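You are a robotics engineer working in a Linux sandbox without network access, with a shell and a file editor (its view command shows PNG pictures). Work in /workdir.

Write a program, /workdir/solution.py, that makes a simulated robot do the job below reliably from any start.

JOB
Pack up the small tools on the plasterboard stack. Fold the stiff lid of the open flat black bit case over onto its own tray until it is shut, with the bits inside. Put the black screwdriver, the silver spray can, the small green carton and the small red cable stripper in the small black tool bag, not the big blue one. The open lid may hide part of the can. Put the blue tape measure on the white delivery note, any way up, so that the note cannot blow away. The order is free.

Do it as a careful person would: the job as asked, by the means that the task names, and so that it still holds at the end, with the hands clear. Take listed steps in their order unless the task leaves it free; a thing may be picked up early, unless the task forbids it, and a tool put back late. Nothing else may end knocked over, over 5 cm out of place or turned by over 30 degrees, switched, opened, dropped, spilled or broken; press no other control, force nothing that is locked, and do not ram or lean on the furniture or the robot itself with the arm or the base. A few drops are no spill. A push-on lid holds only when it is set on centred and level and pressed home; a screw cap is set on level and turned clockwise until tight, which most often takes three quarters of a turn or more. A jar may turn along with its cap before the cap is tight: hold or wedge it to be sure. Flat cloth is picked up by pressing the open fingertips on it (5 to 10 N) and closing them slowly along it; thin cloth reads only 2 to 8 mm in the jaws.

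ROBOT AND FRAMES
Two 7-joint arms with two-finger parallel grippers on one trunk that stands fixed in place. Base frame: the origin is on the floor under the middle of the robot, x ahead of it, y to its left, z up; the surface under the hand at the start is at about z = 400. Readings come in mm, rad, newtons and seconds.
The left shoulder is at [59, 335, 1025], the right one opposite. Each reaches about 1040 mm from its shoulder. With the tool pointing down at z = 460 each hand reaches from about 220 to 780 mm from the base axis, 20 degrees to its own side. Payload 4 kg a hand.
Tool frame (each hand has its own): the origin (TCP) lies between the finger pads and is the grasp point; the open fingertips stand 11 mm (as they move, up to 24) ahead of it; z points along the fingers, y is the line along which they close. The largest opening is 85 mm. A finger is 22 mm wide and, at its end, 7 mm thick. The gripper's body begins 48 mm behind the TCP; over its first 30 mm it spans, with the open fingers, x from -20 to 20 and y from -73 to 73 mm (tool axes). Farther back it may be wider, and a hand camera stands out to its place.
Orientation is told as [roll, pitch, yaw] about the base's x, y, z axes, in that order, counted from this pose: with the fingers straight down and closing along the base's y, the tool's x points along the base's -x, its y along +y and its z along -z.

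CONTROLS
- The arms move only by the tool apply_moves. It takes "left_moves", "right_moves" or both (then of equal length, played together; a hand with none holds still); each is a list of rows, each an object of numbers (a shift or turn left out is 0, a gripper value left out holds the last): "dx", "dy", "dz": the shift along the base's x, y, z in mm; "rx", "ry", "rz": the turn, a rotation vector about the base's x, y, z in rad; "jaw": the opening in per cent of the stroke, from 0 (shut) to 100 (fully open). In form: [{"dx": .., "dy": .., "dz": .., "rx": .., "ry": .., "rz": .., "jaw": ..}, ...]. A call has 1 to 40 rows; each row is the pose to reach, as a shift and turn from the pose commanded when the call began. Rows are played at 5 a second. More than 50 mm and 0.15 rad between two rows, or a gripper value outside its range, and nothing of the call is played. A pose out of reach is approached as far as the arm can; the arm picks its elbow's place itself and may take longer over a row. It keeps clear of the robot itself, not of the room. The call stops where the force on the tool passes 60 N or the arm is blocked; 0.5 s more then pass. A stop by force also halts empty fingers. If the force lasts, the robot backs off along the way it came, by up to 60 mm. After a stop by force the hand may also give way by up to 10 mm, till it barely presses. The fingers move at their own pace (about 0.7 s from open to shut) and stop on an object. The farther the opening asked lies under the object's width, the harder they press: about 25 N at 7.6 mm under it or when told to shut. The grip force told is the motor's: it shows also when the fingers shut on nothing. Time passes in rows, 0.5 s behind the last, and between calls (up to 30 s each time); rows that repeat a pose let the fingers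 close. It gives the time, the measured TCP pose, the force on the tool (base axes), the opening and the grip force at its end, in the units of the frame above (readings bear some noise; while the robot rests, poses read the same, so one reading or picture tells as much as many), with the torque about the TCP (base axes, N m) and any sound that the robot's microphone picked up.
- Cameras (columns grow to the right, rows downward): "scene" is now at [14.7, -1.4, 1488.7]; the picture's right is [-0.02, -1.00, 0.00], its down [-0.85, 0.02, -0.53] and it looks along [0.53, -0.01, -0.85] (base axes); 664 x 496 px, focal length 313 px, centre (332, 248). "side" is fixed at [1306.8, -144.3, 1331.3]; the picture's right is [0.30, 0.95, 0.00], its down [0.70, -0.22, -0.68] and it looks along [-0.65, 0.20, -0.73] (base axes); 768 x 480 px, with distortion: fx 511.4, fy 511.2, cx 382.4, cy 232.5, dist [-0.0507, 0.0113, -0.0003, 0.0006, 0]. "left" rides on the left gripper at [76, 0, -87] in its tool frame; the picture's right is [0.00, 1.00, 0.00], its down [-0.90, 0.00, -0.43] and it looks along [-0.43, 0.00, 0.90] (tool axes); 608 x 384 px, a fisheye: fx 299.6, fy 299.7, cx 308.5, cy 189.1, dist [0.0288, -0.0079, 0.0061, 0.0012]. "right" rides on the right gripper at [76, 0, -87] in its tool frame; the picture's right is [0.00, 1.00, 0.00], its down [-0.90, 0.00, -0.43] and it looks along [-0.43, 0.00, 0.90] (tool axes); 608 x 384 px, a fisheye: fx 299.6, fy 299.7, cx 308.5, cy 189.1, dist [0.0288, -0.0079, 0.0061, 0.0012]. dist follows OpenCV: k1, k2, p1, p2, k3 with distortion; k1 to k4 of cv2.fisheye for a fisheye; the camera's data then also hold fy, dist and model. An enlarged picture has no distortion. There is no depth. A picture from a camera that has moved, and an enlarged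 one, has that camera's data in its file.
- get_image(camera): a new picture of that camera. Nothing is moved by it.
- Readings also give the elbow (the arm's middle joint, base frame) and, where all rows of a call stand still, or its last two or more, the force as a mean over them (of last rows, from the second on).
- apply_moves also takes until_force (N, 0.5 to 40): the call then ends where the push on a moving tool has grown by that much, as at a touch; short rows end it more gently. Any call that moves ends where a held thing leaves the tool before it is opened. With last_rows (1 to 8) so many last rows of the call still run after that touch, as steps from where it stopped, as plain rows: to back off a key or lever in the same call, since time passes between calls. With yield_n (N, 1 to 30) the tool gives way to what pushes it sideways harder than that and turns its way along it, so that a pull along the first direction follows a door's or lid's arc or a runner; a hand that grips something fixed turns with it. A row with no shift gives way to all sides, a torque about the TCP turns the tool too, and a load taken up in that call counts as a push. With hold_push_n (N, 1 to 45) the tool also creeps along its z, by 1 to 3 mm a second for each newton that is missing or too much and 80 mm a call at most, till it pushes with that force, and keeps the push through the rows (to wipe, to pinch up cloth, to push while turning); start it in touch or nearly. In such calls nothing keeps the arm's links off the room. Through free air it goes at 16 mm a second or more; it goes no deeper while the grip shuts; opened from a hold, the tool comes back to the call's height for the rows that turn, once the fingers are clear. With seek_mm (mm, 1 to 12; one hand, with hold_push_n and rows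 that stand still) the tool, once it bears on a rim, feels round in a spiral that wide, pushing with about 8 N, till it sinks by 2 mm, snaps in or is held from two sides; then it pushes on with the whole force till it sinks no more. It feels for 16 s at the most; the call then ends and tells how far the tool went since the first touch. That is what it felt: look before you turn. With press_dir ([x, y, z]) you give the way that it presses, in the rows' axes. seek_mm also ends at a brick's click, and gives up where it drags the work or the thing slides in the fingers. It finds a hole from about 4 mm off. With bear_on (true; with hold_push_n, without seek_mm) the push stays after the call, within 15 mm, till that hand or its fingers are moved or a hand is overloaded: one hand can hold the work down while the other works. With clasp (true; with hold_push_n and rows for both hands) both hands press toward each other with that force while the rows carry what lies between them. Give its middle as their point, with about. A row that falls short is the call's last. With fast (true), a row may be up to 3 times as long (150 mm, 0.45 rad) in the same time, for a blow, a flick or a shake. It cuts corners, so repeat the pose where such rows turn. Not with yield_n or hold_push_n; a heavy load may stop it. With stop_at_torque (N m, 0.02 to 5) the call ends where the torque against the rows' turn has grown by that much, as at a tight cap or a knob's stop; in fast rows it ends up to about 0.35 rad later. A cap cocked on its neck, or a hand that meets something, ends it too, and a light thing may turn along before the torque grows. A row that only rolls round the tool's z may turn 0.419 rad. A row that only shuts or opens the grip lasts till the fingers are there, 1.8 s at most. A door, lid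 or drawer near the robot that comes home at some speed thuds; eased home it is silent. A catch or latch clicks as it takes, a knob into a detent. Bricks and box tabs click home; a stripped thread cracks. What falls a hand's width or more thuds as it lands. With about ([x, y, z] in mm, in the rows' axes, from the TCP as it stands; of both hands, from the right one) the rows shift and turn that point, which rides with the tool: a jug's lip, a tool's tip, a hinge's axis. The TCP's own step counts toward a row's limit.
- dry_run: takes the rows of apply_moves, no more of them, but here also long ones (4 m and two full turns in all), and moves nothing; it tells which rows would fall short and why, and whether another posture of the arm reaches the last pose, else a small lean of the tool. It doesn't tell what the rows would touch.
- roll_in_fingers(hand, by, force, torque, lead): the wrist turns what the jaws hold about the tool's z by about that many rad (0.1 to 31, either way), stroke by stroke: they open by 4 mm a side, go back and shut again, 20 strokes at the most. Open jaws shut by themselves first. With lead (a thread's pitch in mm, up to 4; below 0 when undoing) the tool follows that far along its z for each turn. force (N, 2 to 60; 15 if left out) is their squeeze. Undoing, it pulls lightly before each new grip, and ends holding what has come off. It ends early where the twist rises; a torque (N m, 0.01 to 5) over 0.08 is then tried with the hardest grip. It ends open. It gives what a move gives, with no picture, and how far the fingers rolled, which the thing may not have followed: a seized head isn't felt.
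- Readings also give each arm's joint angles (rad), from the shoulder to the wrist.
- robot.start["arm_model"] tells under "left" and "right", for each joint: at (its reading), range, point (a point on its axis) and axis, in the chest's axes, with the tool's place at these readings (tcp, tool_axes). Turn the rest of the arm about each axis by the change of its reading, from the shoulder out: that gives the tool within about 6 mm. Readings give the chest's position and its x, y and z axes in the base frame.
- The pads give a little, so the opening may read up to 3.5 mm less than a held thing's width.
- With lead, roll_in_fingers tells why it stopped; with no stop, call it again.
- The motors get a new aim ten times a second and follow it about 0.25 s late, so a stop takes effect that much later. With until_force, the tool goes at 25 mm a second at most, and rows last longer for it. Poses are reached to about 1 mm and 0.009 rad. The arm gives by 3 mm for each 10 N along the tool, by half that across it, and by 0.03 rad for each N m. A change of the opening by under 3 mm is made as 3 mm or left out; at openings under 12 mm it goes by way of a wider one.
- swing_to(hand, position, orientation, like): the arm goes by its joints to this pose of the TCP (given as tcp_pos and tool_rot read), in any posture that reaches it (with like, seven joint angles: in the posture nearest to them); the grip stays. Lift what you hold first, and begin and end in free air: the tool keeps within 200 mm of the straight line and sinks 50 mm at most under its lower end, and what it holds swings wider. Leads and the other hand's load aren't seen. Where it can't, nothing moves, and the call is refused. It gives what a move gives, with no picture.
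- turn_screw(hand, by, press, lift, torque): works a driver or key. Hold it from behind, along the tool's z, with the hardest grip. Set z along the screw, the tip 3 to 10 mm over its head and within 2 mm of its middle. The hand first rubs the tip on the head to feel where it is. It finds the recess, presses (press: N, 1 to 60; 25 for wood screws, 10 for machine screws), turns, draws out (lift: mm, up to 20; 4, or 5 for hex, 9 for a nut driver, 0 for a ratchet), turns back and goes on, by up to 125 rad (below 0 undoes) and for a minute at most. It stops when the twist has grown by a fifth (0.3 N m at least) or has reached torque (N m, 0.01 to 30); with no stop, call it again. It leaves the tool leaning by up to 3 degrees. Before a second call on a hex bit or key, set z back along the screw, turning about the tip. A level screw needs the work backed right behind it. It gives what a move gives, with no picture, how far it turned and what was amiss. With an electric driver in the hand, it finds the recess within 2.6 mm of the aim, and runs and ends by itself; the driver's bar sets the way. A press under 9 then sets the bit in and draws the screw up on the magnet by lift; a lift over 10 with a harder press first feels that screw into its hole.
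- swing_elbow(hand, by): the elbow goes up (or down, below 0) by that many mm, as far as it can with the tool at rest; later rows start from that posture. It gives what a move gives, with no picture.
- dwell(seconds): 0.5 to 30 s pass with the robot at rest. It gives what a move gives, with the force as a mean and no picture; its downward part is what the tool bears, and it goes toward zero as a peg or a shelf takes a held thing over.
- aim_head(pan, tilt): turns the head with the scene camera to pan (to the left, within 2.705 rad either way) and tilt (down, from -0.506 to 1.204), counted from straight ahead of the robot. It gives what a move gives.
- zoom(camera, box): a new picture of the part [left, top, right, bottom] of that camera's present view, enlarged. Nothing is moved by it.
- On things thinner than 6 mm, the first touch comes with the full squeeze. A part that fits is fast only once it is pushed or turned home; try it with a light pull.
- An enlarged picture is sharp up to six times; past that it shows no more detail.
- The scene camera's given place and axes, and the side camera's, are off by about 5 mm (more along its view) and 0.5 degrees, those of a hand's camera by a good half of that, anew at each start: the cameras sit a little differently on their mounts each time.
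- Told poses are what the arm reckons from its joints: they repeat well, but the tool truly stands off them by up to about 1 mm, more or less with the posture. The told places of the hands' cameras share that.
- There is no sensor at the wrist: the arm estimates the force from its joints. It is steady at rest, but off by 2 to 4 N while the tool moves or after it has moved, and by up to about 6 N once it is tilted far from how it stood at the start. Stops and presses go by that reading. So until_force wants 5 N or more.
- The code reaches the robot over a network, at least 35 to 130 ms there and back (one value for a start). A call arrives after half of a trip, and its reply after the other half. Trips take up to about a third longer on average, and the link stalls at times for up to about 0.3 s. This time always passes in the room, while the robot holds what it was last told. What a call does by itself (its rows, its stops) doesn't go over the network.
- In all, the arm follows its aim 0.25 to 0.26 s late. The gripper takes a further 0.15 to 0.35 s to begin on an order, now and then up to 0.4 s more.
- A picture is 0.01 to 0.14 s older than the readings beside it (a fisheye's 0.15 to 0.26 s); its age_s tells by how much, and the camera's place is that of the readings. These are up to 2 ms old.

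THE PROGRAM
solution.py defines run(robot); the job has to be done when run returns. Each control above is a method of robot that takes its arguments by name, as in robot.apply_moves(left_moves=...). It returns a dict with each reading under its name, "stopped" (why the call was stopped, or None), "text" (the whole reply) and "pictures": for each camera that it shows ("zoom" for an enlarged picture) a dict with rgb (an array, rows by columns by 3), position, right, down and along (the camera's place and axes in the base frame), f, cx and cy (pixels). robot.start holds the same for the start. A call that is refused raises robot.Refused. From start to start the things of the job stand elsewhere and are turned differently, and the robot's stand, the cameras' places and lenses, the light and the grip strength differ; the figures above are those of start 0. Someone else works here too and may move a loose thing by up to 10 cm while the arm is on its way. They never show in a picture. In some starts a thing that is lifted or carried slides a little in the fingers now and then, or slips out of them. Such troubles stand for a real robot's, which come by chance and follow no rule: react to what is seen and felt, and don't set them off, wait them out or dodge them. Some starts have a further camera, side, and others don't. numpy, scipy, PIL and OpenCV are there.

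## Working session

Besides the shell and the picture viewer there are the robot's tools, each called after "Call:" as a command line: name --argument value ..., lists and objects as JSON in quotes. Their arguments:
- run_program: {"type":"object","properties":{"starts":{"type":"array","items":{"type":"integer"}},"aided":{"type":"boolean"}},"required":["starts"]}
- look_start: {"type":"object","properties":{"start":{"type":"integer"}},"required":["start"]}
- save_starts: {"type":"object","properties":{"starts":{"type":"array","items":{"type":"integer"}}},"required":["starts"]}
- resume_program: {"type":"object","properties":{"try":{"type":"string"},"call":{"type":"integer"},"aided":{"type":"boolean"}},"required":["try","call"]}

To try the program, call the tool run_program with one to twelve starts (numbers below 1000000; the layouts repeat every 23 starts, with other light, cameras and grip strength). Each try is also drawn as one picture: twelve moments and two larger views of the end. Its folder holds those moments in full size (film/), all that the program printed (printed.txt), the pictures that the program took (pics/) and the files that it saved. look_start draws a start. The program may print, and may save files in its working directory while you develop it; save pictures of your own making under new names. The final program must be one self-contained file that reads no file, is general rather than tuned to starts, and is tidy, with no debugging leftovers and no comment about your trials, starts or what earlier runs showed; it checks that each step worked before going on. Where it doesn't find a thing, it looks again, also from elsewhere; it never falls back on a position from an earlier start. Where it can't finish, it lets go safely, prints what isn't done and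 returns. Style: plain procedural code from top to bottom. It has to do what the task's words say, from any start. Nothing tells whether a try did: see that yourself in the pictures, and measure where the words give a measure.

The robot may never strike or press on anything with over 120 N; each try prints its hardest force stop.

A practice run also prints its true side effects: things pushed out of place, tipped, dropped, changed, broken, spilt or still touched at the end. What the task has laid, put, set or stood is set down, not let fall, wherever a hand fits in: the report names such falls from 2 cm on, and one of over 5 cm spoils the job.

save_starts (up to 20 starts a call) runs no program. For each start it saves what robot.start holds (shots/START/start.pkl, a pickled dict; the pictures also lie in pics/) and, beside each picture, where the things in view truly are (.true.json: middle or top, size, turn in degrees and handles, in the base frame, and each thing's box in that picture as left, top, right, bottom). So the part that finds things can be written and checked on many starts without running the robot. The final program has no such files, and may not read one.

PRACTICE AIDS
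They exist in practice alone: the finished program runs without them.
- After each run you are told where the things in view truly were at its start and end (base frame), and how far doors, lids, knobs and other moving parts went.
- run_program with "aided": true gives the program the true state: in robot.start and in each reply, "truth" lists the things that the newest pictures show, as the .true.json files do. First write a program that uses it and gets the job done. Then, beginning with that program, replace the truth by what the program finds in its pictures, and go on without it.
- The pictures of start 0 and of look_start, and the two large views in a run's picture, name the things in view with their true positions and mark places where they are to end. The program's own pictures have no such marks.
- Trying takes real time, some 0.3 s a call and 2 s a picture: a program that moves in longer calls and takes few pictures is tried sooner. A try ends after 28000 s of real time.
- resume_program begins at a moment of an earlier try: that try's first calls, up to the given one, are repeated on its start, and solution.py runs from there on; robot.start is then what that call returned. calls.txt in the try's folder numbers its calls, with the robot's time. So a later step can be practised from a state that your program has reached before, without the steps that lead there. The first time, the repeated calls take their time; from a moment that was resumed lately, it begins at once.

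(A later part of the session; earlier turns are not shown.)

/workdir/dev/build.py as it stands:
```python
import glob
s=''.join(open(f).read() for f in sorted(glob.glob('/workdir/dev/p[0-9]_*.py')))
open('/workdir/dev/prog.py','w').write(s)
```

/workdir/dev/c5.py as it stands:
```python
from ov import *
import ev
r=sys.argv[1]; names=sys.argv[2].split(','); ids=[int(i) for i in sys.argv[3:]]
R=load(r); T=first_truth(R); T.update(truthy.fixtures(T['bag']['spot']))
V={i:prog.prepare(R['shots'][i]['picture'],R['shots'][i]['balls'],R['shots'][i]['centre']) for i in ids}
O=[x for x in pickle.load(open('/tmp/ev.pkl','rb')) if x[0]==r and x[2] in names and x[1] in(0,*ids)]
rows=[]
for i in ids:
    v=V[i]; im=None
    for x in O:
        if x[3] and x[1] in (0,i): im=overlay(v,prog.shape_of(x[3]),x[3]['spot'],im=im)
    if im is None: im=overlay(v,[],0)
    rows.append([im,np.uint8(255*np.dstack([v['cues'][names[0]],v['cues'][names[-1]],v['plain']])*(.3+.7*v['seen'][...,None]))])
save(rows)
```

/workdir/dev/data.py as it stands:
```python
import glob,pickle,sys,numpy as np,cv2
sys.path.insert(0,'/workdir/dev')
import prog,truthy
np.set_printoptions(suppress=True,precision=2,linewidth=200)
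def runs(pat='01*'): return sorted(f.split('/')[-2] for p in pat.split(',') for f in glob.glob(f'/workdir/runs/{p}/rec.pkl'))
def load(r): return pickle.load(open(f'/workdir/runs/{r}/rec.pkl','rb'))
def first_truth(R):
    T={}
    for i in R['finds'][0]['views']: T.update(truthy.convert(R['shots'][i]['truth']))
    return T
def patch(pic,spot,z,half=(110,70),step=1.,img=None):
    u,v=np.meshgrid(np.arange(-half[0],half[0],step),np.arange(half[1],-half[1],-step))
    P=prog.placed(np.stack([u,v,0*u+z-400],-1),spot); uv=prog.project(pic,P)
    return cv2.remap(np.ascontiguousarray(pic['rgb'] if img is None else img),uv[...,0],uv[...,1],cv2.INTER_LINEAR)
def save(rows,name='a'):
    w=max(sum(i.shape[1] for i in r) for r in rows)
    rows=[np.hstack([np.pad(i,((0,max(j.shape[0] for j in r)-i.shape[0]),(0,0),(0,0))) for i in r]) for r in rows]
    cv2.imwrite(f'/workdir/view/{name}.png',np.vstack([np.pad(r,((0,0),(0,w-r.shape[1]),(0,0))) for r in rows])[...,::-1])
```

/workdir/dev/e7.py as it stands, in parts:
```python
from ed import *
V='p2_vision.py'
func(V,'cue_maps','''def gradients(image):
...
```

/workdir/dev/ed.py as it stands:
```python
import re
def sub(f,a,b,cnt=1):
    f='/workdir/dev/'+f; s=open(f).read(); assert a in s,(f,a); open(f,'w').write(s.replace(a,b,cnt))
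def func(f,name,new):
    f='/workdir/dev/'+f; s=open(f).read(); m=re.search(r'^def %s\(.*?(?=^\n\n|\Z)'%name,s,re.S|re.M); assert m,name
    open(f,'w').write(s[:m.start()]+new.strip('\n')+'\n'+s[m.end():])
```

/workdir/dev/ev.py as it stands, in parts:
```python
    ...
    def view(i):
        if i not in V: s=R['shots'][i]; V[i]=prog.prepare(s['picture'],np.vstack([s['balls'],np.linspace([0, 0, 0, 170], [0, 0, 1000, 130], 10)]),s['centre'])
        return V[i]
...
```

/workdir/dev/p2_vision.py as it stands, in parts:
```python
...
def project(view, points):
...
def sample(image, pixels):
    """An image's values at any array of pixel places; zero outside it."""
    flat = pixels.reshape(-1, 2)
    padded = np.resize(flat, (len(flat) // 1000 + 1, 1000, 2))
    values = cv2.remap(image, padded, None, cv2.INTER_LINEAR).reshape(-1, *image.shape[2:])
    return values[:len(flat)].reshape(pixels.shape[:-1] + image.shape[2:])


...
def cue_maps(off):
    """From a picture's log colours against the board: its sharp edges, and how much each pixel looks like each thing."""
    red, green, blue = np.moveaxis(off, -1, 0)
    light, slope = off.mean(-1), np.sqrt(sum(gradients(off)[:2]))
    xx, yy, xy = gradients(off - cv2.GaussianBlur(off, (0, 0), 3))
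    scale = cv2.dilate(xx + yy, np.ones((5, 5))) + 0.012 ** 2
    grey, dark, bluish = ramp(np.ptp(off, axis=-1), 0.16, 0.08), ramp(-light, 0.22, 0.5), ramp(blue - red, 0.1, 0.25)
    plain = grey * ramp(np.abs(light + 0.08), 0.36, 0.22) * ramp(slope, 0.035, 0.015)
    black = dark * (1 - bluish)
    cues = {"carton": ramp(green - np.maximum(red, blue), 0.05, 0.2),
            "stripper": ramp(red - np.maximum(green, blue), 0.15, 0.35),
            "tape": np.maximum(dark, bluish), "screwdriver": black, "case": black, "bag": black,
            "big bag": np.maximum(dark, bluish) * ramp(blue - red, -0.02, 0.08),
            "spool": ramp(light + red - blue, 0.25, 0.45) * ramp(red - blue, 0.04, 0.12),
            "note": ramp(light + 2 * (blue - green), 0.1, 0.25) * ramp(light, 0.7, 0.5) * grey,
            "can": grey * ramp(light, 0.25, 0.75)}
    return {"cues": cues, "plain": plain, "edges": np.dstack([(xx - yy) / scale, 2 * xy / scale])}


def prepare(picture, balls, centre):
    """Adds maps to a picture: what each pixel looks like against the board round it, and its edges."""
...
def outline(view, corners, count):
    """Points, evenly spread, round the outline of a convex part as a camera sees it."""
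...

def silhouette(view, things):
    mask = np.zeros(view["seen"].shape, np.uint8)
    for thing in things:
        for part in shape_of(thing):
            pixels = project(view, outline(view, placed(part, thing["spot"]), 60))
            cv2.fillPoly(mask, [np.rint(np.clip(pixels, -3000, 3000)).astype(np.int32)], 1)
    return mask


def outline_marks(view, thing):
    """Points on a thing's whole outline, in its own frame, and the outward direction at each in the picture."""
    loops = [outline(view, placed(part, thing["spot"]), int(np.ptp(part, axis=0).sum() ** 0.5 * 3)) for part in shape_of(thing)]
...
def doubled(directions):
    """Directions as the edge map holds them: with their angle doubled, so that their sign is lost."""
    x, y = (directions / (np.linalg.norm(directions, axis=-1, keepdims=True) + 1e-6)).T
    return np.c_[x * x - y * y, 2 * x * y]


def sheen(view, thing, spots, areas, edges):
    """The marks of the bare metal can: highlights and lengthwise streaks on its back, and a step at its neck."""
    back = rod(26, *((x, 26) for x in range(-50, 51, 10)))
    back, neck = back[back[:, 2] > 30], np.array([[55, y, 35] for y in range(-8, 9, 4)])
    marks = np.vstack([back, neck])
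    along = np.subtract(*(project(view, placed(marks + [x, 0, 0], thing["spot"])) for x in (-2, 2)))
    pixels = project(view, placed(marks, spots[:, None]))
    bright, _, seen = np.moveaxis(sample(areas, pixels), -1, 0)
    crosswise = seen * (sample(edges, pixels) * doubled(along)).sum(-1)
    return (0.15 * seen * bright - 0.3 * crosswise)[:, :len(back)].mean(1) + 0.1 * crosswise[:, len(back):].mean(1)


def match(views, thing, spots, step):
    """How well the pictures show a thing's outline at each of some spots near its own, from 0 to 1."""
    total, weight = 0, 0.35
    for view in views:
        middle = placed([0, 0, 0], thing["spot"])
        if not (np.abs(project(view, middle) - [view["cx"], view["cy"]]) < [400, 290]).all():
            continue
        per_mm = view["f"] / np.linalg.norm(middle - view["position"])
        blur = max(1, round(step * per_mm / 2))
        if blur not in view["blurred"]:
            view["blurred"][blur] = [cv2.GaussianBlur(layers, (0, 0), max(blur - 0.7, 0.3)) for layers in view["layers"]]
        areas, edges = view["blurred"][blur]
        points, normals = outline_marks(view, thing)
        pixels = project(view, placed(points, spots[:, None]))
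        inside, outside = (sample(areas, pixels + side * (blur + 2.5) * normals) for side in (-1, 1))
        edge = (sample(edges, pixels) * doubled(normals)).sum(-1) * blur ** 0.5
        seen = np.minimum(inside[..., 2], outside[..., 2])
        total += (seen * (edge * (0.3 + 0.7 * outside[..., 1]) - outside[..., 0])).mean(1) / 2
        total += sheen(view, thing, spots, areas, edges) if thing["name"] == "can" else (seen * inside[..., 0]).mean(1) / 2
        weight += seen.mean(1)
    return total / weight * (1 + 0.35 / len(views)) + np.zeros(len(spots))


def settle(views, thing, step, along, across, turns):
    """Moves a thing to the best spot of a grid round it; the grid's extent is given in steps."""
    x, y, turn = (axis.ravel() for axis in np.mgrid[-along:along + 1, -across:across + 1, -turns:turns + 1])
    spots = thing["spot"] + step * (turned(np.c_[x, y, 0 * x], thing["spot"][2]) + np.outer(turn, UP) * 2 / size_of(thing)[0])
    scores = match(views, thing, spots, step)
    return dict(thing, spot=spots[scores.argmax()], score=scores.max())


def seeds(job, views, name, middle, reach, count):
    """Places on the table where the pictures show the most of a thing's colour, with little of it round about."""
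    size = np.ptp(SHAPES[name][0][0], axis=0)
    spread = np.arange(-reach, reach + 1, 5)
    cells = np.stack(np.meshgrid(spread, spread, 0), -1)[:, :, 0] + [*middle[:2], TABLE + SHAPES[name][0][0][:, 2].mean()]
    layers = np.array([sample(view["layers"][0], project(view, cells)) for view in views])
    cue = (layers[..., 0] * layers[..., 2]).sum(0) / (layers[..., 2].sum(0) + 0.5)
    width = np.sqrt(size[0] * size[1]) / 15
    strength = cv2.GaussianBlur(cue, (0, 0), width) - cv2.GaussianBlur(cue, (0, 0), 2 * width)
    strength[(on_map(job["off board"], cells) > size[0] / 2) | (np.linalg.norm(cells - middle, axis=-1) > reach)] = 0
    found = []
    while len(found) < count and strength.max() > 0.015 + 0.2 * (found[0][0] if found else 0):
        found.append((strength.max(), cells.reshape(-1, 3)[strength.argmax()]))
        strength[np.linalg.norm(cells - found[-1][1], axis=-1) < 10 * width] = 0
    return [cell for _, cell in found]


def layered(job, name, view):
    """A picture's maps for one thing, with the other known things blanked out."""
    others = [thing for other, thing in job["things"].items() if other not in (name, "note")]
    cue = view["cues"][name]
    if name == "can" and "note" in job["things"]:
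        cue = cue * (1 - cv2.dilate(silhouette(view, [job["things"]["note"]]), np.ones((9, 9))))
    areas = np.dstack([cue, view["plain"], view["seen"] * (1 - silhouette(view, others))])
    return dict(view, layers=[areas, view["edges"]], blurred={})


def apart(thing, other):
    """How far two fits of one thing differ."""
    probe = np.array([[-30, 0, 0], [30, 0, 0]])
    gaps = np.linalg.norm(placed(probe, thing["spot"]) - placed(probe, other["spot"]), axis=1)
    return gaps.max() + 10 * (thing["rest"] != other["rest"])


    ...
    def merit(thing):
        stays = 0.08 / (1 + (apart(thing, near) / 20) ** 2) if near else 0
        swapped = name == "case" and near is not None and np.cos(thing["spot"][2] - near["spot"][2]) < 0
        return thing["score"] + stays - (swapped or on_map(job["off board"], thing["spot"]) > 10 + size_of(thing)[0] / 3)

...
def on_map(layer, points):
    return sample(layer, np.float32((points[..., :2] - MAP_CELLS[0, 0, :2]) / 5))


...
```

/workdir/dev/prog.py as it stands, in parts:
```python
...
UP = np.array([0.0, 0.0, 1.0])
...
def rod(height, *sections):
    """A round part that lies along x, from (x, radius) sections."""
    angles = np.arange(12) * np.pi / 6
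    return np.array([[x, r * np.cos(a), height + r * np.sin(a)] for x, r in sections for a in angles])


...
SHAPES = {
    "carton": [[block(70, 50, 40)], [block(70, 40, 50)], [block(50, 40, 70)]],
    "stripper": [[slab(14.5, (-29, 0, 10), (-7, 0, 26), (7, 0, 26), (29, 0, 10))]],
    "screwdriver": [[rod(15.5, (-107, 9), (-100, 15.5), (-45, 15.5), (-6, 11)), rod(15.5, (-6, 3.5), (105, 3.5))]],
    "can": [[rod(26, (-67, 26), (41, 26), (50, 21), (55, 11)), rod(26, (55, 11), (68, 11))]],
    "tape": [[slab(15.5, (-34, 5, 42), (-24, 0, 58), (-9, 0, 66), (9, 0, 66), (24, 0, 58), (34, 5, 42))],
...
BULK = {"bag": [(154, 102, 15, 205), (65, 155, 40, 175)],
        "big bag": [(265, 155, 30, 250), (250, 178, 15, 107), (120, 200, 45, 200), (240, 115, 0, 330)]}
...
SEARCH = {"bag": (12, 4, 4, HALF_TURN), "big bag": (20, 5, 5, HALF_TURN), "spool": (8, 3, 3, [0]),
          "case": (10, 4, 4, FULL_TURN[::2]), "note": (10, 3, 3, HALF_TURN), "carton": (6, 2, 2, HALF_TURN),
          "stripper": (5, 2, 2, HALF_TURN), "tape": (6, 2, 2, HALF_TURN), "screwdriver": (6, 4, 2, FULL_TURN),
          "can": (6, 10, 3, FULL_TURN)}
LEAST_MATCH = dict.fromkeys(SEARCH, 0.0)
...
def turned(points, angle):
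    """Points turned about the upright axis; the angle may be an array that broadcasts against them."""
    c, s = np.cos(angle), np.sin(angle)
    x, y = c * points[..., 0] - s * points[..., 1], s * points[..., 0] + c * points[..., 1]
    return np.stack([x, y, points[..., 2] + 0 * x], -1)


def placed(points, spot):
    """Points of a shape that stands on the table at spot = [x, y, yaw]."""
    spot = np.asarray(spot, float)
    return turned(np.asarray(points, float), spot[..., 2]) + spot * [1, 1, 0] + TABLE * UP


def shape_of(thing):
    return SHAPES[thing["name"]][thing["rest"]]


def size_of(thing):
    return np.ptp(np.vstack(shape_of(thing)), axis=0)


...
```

View /workdir/view/a.png

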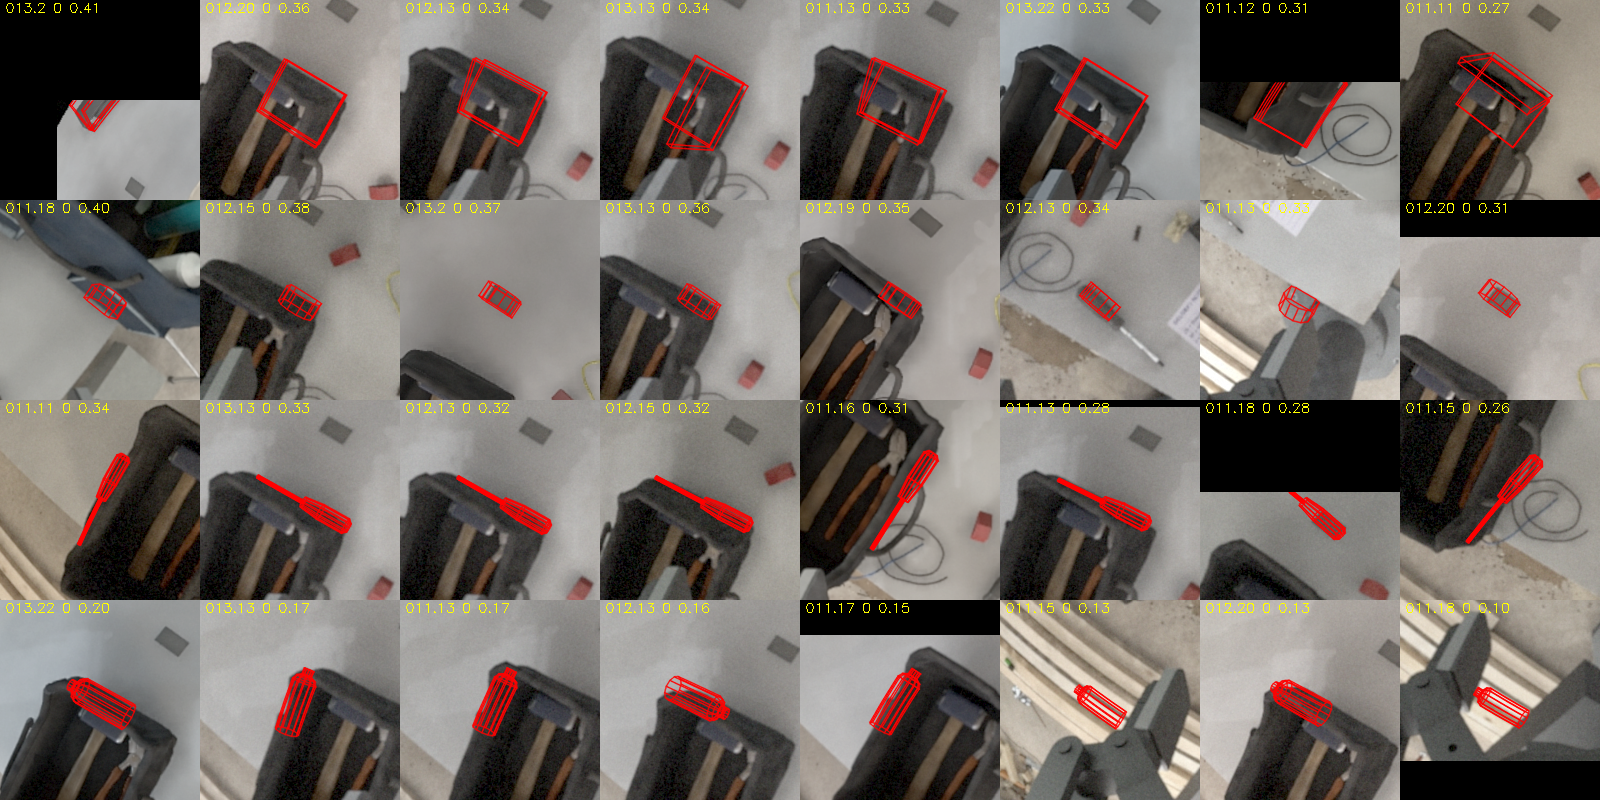

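View /workdir/view/b.png

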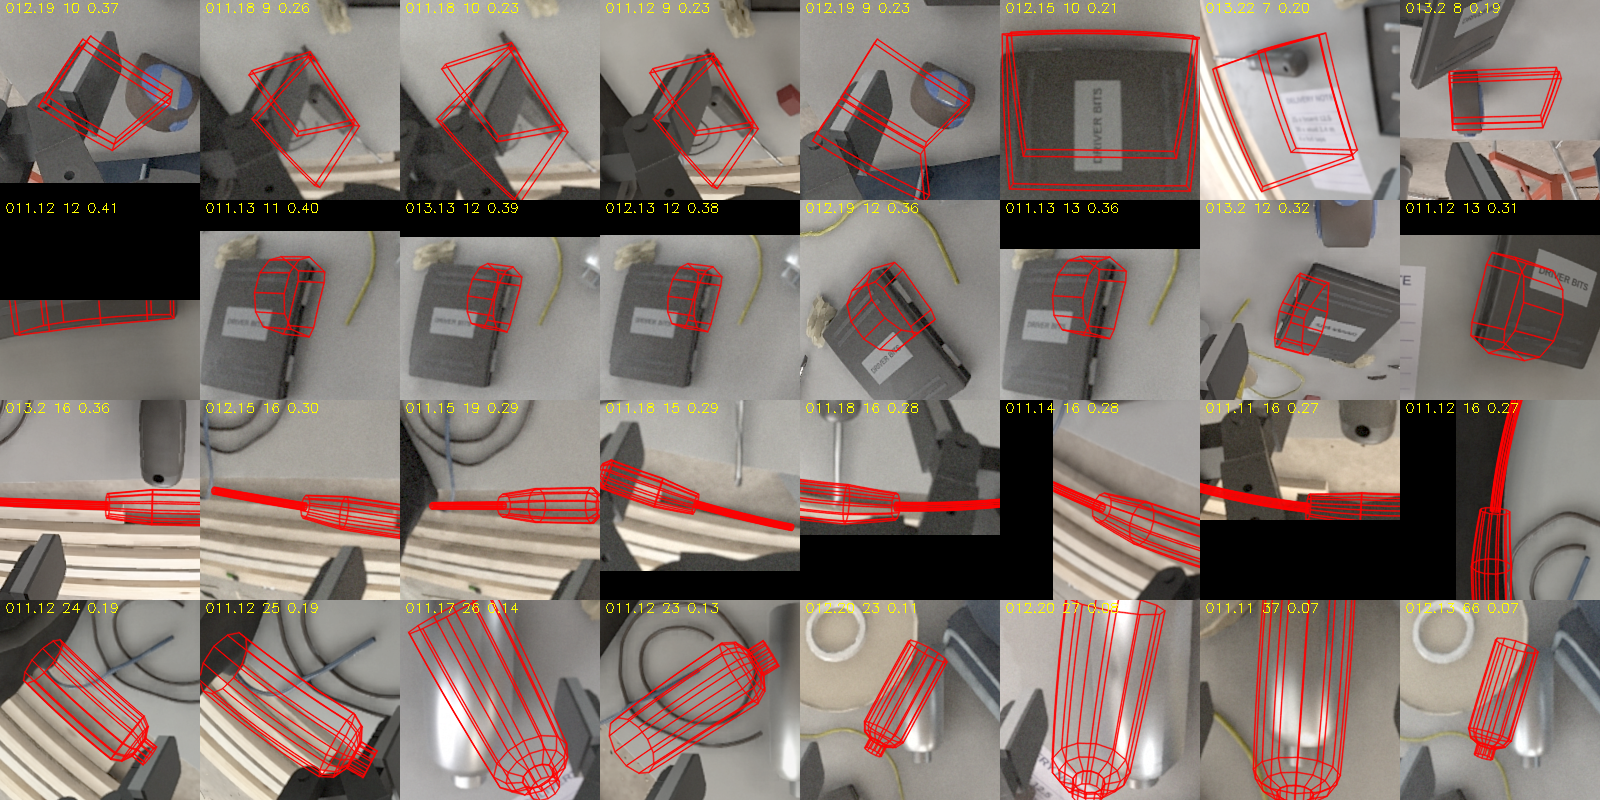

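View /workdir/view/c.png

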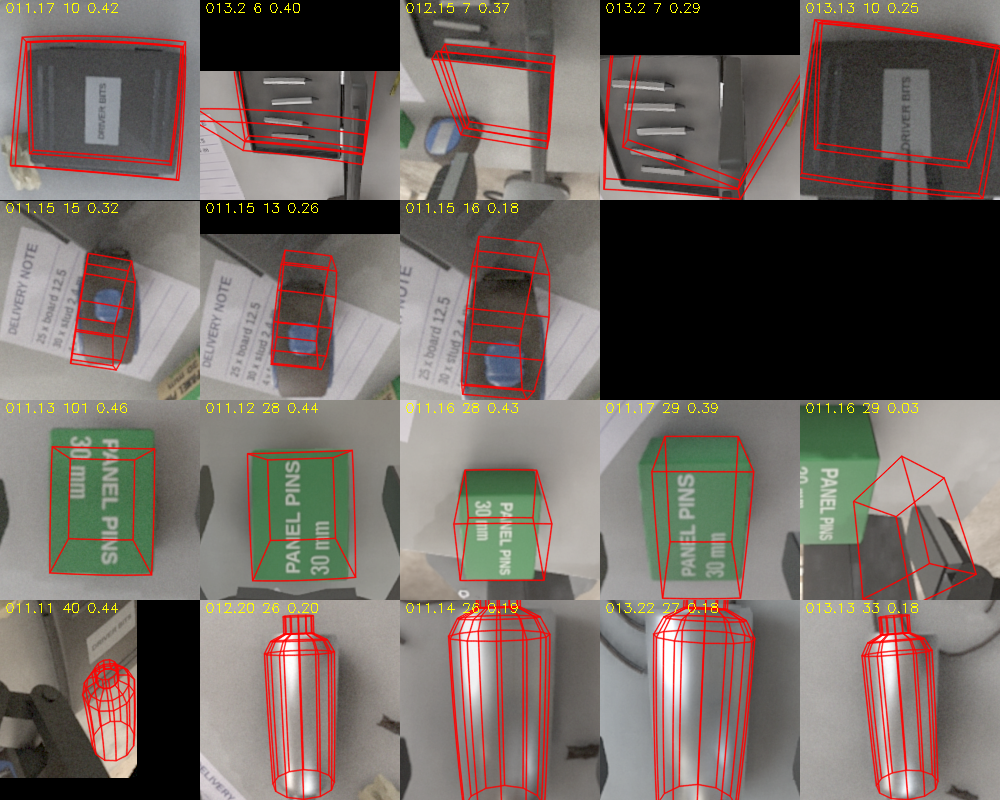

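```bash
cd /workdir/dev; cat > e8.py <<'E'
from ed import *
V='p2_vision.py'
sub(V,'''    return {"cues": cues, "plain": plain,''','''    return {"cues": cues, "plain": plain, "blue": bluish,''')
func(V,'layered','''def layered(job, name, view):
    """A picture's maps for one thing, with the other known things blanked out."""
    others = [thing for other, thing in job["things"].items() if other not in (name, "note")]
    paper = silhouette(view, [thing for other, thing in job["things"].items() if other == "note" != name])
    cue = view["cues"][name] * (1 - paper if name == "can" else 1)
    areas = np.dstack([cue, np.maximum(view["plain"], paper * view["cues"]["note"]),
                       view["seen"] * (1 - silhouette(view, others)), view["blue"]])
    return dict(view, layers=[areas, view["edges"]], blurred={})
''')
func(V,'silhouette','''def silhouette(view, things):
    """Where things are in a picture, with a margin that is wider for the soft bags."""
    mask = np.zeros(view["seen"].shape, np.uint8)
    for thing in things:
        for part in shape_of(thing):
            pixels = project(view, outline(view, placed(part, thing["spot"]), 60))
            loop = [np.rint(np.clip(pixels, -3000, 3000)).astype(np.int32)]
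            cv2.fillPoly(mask, loop, 1)
            cv2.polylines(mask, loop, True, 1, 14 if thing["name"] in BULK else 7)
    return mask
''')
sub(V,"bright, _, seen = np.moveaxis(sample(areas, pixels), -1, 0)","bright, _, seen, _ = np.moveaxis(sample(areas, pixels), -1, 0)")
sub(V,'''def match(views''','''def blue_button(view, thing, spots, areas):
    """The mark of the tape measure: whichever way it rests, the middle of its top is blue."""
    top = np.array([[x, y, size_of(thing)[2]] for x in (-9, 0, 9) for y in (-5, 5)])
    _, _, seen, blue = np.moveaxis(sample(areas, project(view, placed(top, spots[:, None]))), -1, 0)
    return 0.2 * (seen * (blue - 0.5)).mean(1)


def match(views''')
sub(V,'''        weight += seen.mean(1)
    return total / weight * (1 + 0.35 / len(views)) + np.zeros(len(spots))''','''        total += blue_button(view, thing, spots, areas) if thing["name"] == "tape" else 0
        weight += seen.mean(1)
    return total / weight * (1 + 0.5 / len(views) ** 0.5) + np.zeros(len(spots))''')
sub(V,"total, weight = 0, 0.35","total, weight = 0, 0.5 * len(views) ** 0.5")
func(V,'find','''def merit(job, thing, near):
    """A fit's score, with a little for staying put and for lying the usual way up; below zero where it cannot be."""
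    stays = 0.08 / (1 + (apart(thing, near) / 20) ** 2) if near else 0
    off_board = on_map(job["off board"], thing["spot"]) > 8 + size_of(thing)[1] / 2
    if thing["name"] == "case":
        hinge_swapped = near is not None and np.cos(thing["spot"][2] - near["spot"][2]) < 0
        return thing["score"] + stays - (off_board or hinge_swapped)
    return thing["score"] + stays - 0.06 * (thing["rest"] > 0) - off_board


def find(job, name, views, near=None):
    """Fits a thing's shapes to pictures, anywhere on the table or near where it was. Gives the thing, or None."""
    views = [layered(job, name, view) for view in views]
    middle, reach, count = (placed([0, 0, 0], near["spot"]), 190, 3) if near else (job["centre"], 750, 5)
    step, along, across, turns = SEARCH[name]
    rests = range(len(SHAPES[name]))
    tries = [settle(views, dict(near, rest=rest), step, 3, 3, 2) for rest in rests if near]
    for cell, rest, yaw in itertools.product(seeds(job, views, name, middle, reach, count), rests, turns):
        spot = cell * [1, 1, 0] - turned(SHAPES[name][rest][0].mean(0) * [1, 1, 0], yaw) + yaw * UP
        tries.append(settle(views, {"name": name, "rest": rest, "spot": spot}, step, along, across, 0))
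    for keep, fineness in ((16, 1), (12, 0.5), (7, 0.25), (4, 0.12)):
        kept = []
        for thing in sorted(tries, key=lambda thing: -merit(job, thing, near)):
            if len(kept) < keep and all(apart(thing, other) > min(step * fineness, 9) for other in kept):
                kept.append(thing)
        tries = [settle(views, thing, max(step * fineness, 1), 2, 2, 2) for thing in kept]
    best = max(tries, key=lambda thing: merit(job, thing, near), default=None)
    return best if best and merit(job, best, near) > LEAST_MATCH[name] else None
''')
sub(V,'''strength[(on_map(job["off board"], cells) > size[0] / 2)''','''strength[(on_map(job["off board"], cells) > 20 + size[1] / 2)''')
E
python3 e8.py; python3 build.py;  python3 ev.py survey all '01[123]*' | cut -c1-150; python3 ev.py absent0 all '01[123]*'; cp /tmp/ev.pkl /tmp/ab0.pkl; python3 ev.py absent all '01[123]*'; cp /tmp/ev.pkl /tmp/ab.pkl;  python3 ev.py moved all '01[123]*'; cp /tmp/ev.pkl /tmp/mv.pkl
```

```text
bag         15/16 mean [ 4.1  0.9 -1.5] sd [2.5 2.4 1.4] score [0.3  0.31 0.34] cpu 2.1
     bag 011_start16 0 [-3. -7. -0.  0.] 0.3
big bag     15/16 mean [-2.2 -2.8 -0.6] sd [3.  5.6 2.1] score [0.22 0.23 0.26] cpu 1.1
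     big bag 013_start13 0 [ -8. -16.  -3.   0.] 0.27
spool       9/16 mean [2.6 4.7 0. ] sd [1.5 1.7 0. ] score [0.14 0.15 0.19] cpu 0.2
     spool 011_start11 0 [-1.  9. -0.  0.] 0.26
     spool 011_start13 0 [11.  3. -0.  0.] 0.16
     spool 011_start14 0 [5. 9. 0. 0.] 0.21
     spool 011_start16 0 [ -5. -50.  -0.   0.] 0.03
     spool 012_start13 0 [11.  4. -0.  0.] 0.14
     spool 012_start15 0 [15.  3. -0.  0.] 0.12
case        16/16 mean [ 1.3 -1.7  0.7] sd [2.5 1.9 0.8] score [0.43 0.45 0.49] cpu 4.2
note        15/16 mean [ 2.7  0.2 -0.1] sd [2.4 2.9 0.5] score [0.52 0.55 0.63] cpu 0.6
     note 011_start16 0 [0. 7. 0. 0.] 0.51
carton      14/16 mean [-1.  -0.2  0.8] sd [2.7 3.2 1.1] score [0.33 0.4  0.5 ] cpu 0.6
     carton 012_start15 0 [-16.   4. -80.   2.] 0.2
     carton 013_start2 0 [-3. -4. -3.  2.] 0.36
stripper    16/16 mean [ 0.9  1.4 -0.6] sd [2.9 1.6 1.7] score [0.4  0.48 0.53] cpu 0.4
tape        16/16 mean [-0.3 -0.3 -0.6] sd [3.1 3.3 2.1] score [0.18 0.34 0.42] cpu 0.8
screwdriver 15/16 mean [1.  1.5 0. ] sd [1.7 2.6 0.9] score [0.25 0.29 0.34] cpu 1.2
     screwdriver 011_start15 0 [3. 7. 2. 0.] 0.24
can         12/16 mean [-3.1 -1.4 -0.6] sd [2.4 3.1 3.2] score [0.15 0.16 0.19] cpu 1.2
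     can 011_start13 0 [-2.  8. -8.  0.] 0.15
     can 011_start16 0 [ -8.   7. 176.   0.] 0.14
     can 012_start13 0 [-5. 13. -9.  0.] 0.19
     can 013_start21 0 [-2. -7.  5.  0.] 0.21
case false scores [0.25 0.24 0.2  0.19 0.18 0.18 0.17 0.17] 16
note false scores [0.2  0.19 0.17 0.16 0.16 0.16 0.16 0.15] 16
carton false scores [] 16
stripper false scores [0.08] 16
tape false scores [0.26 0.23 0.21 0.21 0.21 0.19 0.19 0.19] 16
screwdriver false scores [0.22 0.22 0.2  0.2  0.2  0.19 0.19 0.17] 16
can false scores [0.12 0.09 0.08 0.06 0.05 0.05 0.03 0.03] 16
case false scores [0.21 0.19 0.17 0.17 0.17 0.17 0.16 0.16] 56
note false scores [0.3  0.05 0.03 0.03 0.03 0.02 0.02 0.02] 17
carton false scores [0.13 0.13 0.1  0.07 0.07 0.06 0.06 0.06] 51
stripper false scores [0.44 0.1  0.08 0.04 0.04 0.04 0.04 0.04] 44
tape false scores [0.29 0.29 0.28 0.28 0.28 0.27 0.27 0.26] 54
screwdriver false scores [0.29 0.25 0.24 0.23 0.22 0.21 0.21 0.21] 34
can false scores [0.18 0.17 0.13 0.12 0.1  0.1  0.09 0.08] 68
case        51/56 mean [ 0.1 -1.3  0.2] sd [3.1 2.5 0.7] score [0.35 0.41 0.5 ] cpu 0.6
     case 011_start17 10 [-9. -3. -0. -1.] 0.42
     case 012_start15 7 [-20. 126.  -0.   6.] 0.38
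     case 013_start13 10 [ 19.  31. -75.   1.] 0.25
     case 013_start2 6 [-15.  -2. -93.   4.] 0.38
     case 013_start2 7 [-19.  -9.  -0.   6.] 0.29
note        17/17 mean [ 2.3  0.9 -0.2] sd [2.1 1.8 0.4] score [0.57 0.62 0.72] cpu 0.1
carton      50/51 mean [ 0.2  0.2 -0.1] sd [2.  1.7 0.8] score [0.37 0.55 0.64] cpu 0.2
     carton 011_start16 29 [-1. 46. 46.  0.] 0.02
stripper    43/44 mean [ 1.6  0.9 -0.1] sd [2.8 2.2 1. ] score [0.35 0.46 0.59] cpu 0.1
     stripper 012_start13 22 [-19. -27.  -4.   0.] 0.47
tape        49/54 mean [-1.   0.9 -0.4] sd [3.1 2.4 1.9] score [0.18 0.28 0.36] cpu 0.2
     tape 011_start11 11 [10. -2. -5.  0.] 0.29
     tape 011_start15 13 [ -2.   7. -11.   0.] 0.32
     tape 011_start15 15 [ 24.   3. -11.   0.] 0.33
     tape 011_start15 16 [ 20.   3. -10.   0.] 0.17
     tape 011_start18 11 [ 24.  -0. -16.   0.] 0.29
screwdriver 34/34 mean [0.7 1.2 0.1] sd [2.5 1.7 1.2] score [0.24 0.26 0.35] cpu 0.2
can         59/68 mean [-0.1 -0.4 -0.3] sd [2.2 2.1 1.7] score [0.17 0.19 0.22] cpu 0.3
     can 011_start11 40 [ 109.  270. -144.    0.] 0.36
     can 011_start12 25 [ -14.   -1. -180.    0.] 0.23
     can 011_start14 26 [ -12.   -6. -179.    0.] 0.19
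     can 012_start19 27 [-11.   3. 178.   0.] 0.24
     can 012_start20 26 [ -14.   -1. -178.    0.] 0.2
     can 012_start20 27 [ -16.   -1. -180.    0.] 0.17
```

```bash
cd /workdir/dev; cat > c10.py <<'E'
from data import *
A=[]
for r in runs('01[123]*'):
    R=load(r); n=0
    fs=[f for f in R['finds'] if f['name']=='tape' and f['truth']]
    for f in fs[:2]+fs[-1:]:
        s=R['shots'][f['views'][0] if f['near'] else f['views'][0]]; v=prog.prepare(s['picture'],s['balls'],s['centre']); t=f['truth']
        a=patch(v,t['spot'],466,(45,28),.5).copy(); b=patch(v,t['spot'],466,(45,28),.5,np.uint8(np.dstack([v['blue']]*3)*255)).copy()
        for im in(a,b): cv2.rectangle(im,(72,46),(108,66),(255,0,0))
        cv2.putText(a,f"{r[:3]}.{r[9:]} {f['views'][0]}",(5,12),0,.4,(255,255,0)); A.append(np.vstack([a,b]))
save([A[i:i+9] for i in range(0,len(A),9)])
E
python3 c10.py
```

```text
(no output)
```

View /workdir/view/a.png

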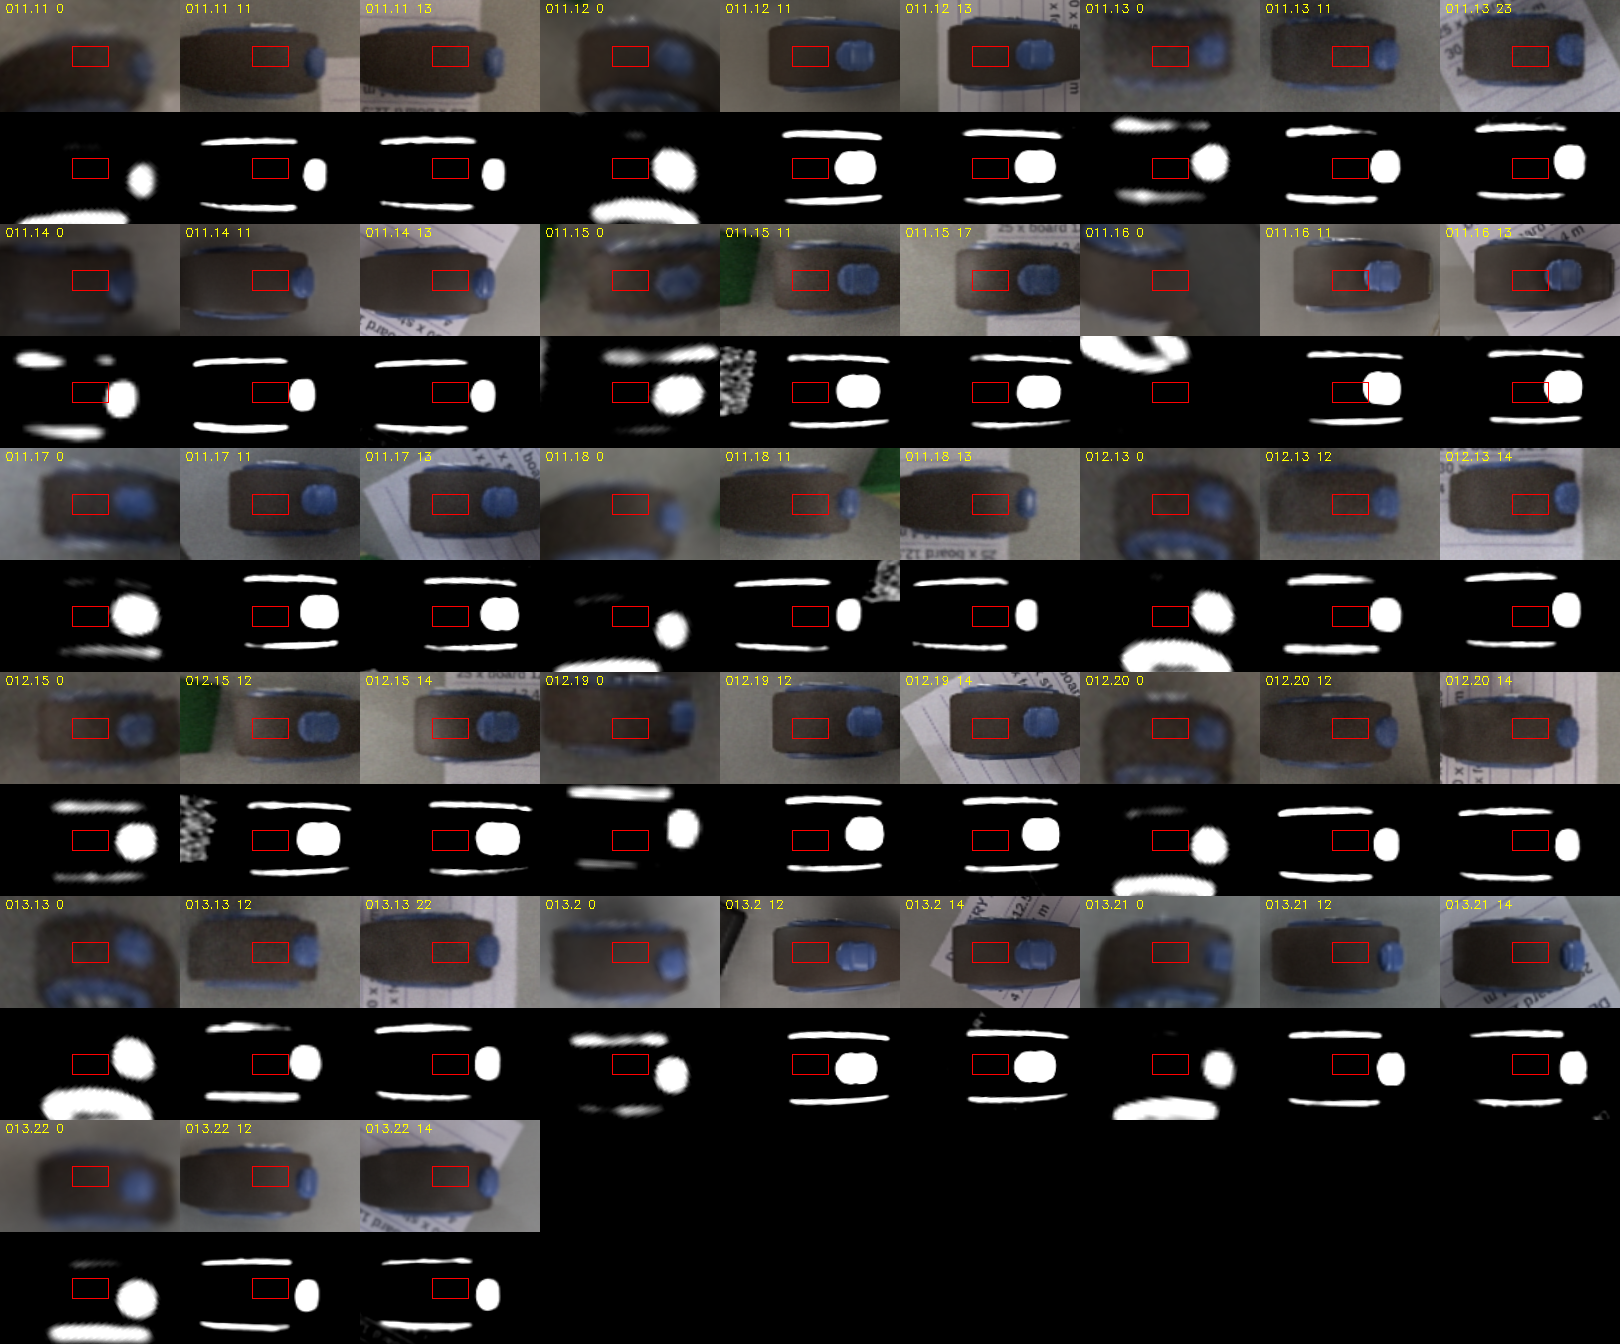

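```bash
cd /workdir/dev; cat > e9.py <<'E'
from ed import *
V='p2_vision.py'
func(V,'blue_button','''def blue_button(view, thing, spots, areas):
    """The mark of the tape measure: whichever way it rests, its top is blue toward one end."""
    top = np.array([[x, 0, size_of(thing)[2] - 4] for x in (-23, 23)])
    _, _, seen, blue = np.moveaxis(sample(areas, project(view, placed(top, spots[:, None]))), -1, 0)
    return 0.15 * ((seen * blue).max(1) - 0.6 * seen.mean(1))
''')
func(V,'sheen','''def sheen(view, thing, spots, areas, edges):
    """The marks of the bare metal can: highlights and lengthwise streaks on its back, and a step up from its neck."""
    back = rod(26, *((x, 26) for x in range(-50, 51, 10)))
    step = np.array([[55, y, 35] for y in range(-8, 9, 4)])
    total = 0
    for marks, weights in ((back[back[:, 2] > 30], [0.15, 0, -0.3]), (step, [0, 0, 0.1]), (step + [8, 0, 0], [0, -KP, 0])):
        along = np.subtract(*(project(view, placed(marks + [x, 0, 0], thing["spot"])) for x in (-2, 2)))
        pixels = project(view, placed(marks, spots[:, None]))
        bright, plain, seen, _ = np.moveaxis(sample(areas, pixels), -1, 0)
        crosswise = (sample(edges, pixels) * doubled(along)).sum(-1)
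        total += (seen * (np.stack([bright, plain, crosswise], -1) @ weights)).mean(1)
    return total


KP = 0.1
''')
E
python3 e9.py; python3 build.py;  python3 ev.py survey tape,can '01[123]*' | cut -c1-150; python3 ev.py absent0 tape,can '01[123]*'; cp /tmp/ev.pkl /tmp/ab0.pkl; python3 ev.py absent tape,can '01[123]*'; cp /tmp/ev.pkl /tmp/ab.pkl;  python3 ev.py moved tape,can '01[123]*'; cp /tmp/ev.pkl /tmp/mv.pkl; python3 ev.py again all '01[0123]*'
```

```text
tape        15/16 mean [-0.6 -0.5 -0.6] sd [2.9 3.4 2.4] score [0.33 0.41 0.58] cpu 0.8
     tape 011_start13 0 [ 4.  8. -9.  0.] 0.44
can         11/16 mean [-3.  -1.1 -2.1] sd [1.8 2.9 2.9] score [0.16 0.17 0.2 ] cpu 1.4
     can 011_start12 0 [-0. -7.  4.  0.] 0.16
     can 011_start13 0 [-2.  8. -7.  0.] 0.15
     can 011_start16 0 [ -8.   7. 176.   0.] 0.14
     can 012_start13 0 [ -6.  14. -10.   0.] 0.19
     can 012_start19 0 [ -2. -10.  -0.   0.] 0.15
tape false scores [0.27 0.24 0.22 0.22 0.2  0.2  0.19 0.19] 16
can false scores [0.12 0.09 0.08 0.06 0.05 0.05 0.04 0.02] 16
tape false scores [0.29 0.29 0.28 0.28 0.27 0.27 0.27 0.25] 54
can false scores [0.18 0.17 0.1  0.08 0.06 0.06 0.06 0.05] 68
tape        52/54 mean [-1.2  1.  -0.3] sd [2.9 2.5 1.9] score [0.34 0.42 0.51] cpu 0.2
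     tape 011_start15 13 [-0.  6. -9.  0.] 0.46
     tape 011_start15 16 [  3. -14.  50.   0.] 0.18
can         56/68 mean [ 0.2 -0.2 -0.2] sd [2.5 2.3 1.2] score [0.14 0.17 0.21] cpu 0.3
     can 011_start11 40 [ 109.  270. -144.    0.] 0.36
     can 011_start13 92 [ -8.   2. 178.   0.] 0.15
     can 011_start16 23 [  -4.   -4. -180.    0.] 0.19
     can 011_start18 23 [50.  0. -0.  0.] 0.13
     can 012_start13 67 [ -6.   2. 179.   0.] 0.15
     can 012_start15 24 [51. -1. -1.  0.] 0.14
carton      3/3 mean [-1.  -0.   0.5] sd [1.1 3.8 0.6] score [0.38 0.41 0.52] cpu 0.5
stripper    11/11 mean [4.8 1.3 0.6] sd [0.5 0.6 0.6] score [0.52 0.52 0.53] cpu 0.3
tape        1/1 mean [-1.9  3.5 -2.4] sd [0. 0. 0.] score [0.55 0.55 0.55] cpu 0.9
can         1/1 mean [-4.1  7.   1. ] sd [0. 0. 0.] score [0.2 0.2 0.2] cpu 1.4
```

```bash
cd /workdir/dev; cat > e10.py <<'E'
from ed import *
V='p2_vision.py'
sub(V,"-KP, 0]","-0.1, 0]"); sub(V,"KP = 0.1\n\n\n","")
func(V,'merit','''def merit(job, thing, near):
    """A fit's score, with a little for staying put and for lying the usual way up; below zero where it cannot be."""
    value = thing["score"] - (on_map(job["off board"], thing["spot"]) > 8 + size_of(thing)[1] / 2)
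    if near:
        value += 0.08 / (1 + (apart(thing, near) / 20) ** 2) - (apart(thing, near) > 220)
    if thing["name"] != "case":
        return value - 0.06 * (thing["rest"] > 0)
    return value - (near is not None and np.cos(thing["spot"][2] - near["spot"][2]) < 0)
''')
sub(V,'''        tries = [settle(views, thing, max(step * fineness, 1), 2, 2, 2) for thing in kept]
''','''        fine = max(step * fineness, 1)
        kept += [settle(views, dict(thing, spot=thing["spot"] + turn * UP), fine, int(size_of(thing)[0] / 2 / fine), 1, 0)
                 for thing in kept[:1] for turn in (0, np.pi)]
        tries = [settle(views, thing, fine, 2, 2, 2) for thing in kept]
''')
E
python3 e10.py; python3 build.py; python3 ev.py moved can,screwdriver '01[123]*'; python3 ev.py survey can,spool '01[123]*'; python3 c5.py 011_start16 spool 0 1 3
```

```text
screwdriver 34/34 mean [0.7 1.2 0.1] sd [2.5 1.7 1.2] score [0.24 0.26 0.36] cpu 0.3
can         67/68 mean [ 0.2 -0.3 -0.1] sd [2.4 2.2 1.3] score [0.11 0.17 0.21] cpu 0.4
     can 013_start13 32 [-10.   3.  -0.   0.] 0.15
spool       11/16 mean [2.2 4.7 0. ] sd [3.2 1.6 0. ] score [0.1  0.14 0.19] cpu 0.5
     spool 011_start11 0 [-1.  9. -0.  0.] 0.26
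     spool 011_start13 0 [11.  3. -0.  0.] 0.16
     spool 011_start14 0 [5. 9. 0. 0.] 0.21
     spool 012_start13 0 [10.  4.  0.  0.] 0.14
     spool 013_start13 0 [11.  3.  0.  0.] 0.14
can         11/16 mean [-3.1 -1.1 -2.1] sd [1.9 2.9 2.9] score [0.16 0.17 0.2 ] cpu 1.8
     can 011_start12 0 [-0. -7.  4.  0.] 0.16
     can 011_start13 0 [-2.  8. -7.  0.] 0.15
     can 011_start16 0 [ -8.   7. 176.   0.] 0.14
     can 012_start13 0 [ -6.  14. -10.   0.] 0.19
     can 012_start19 0 [ -2. -10.  -0.   0.] 0.15
```

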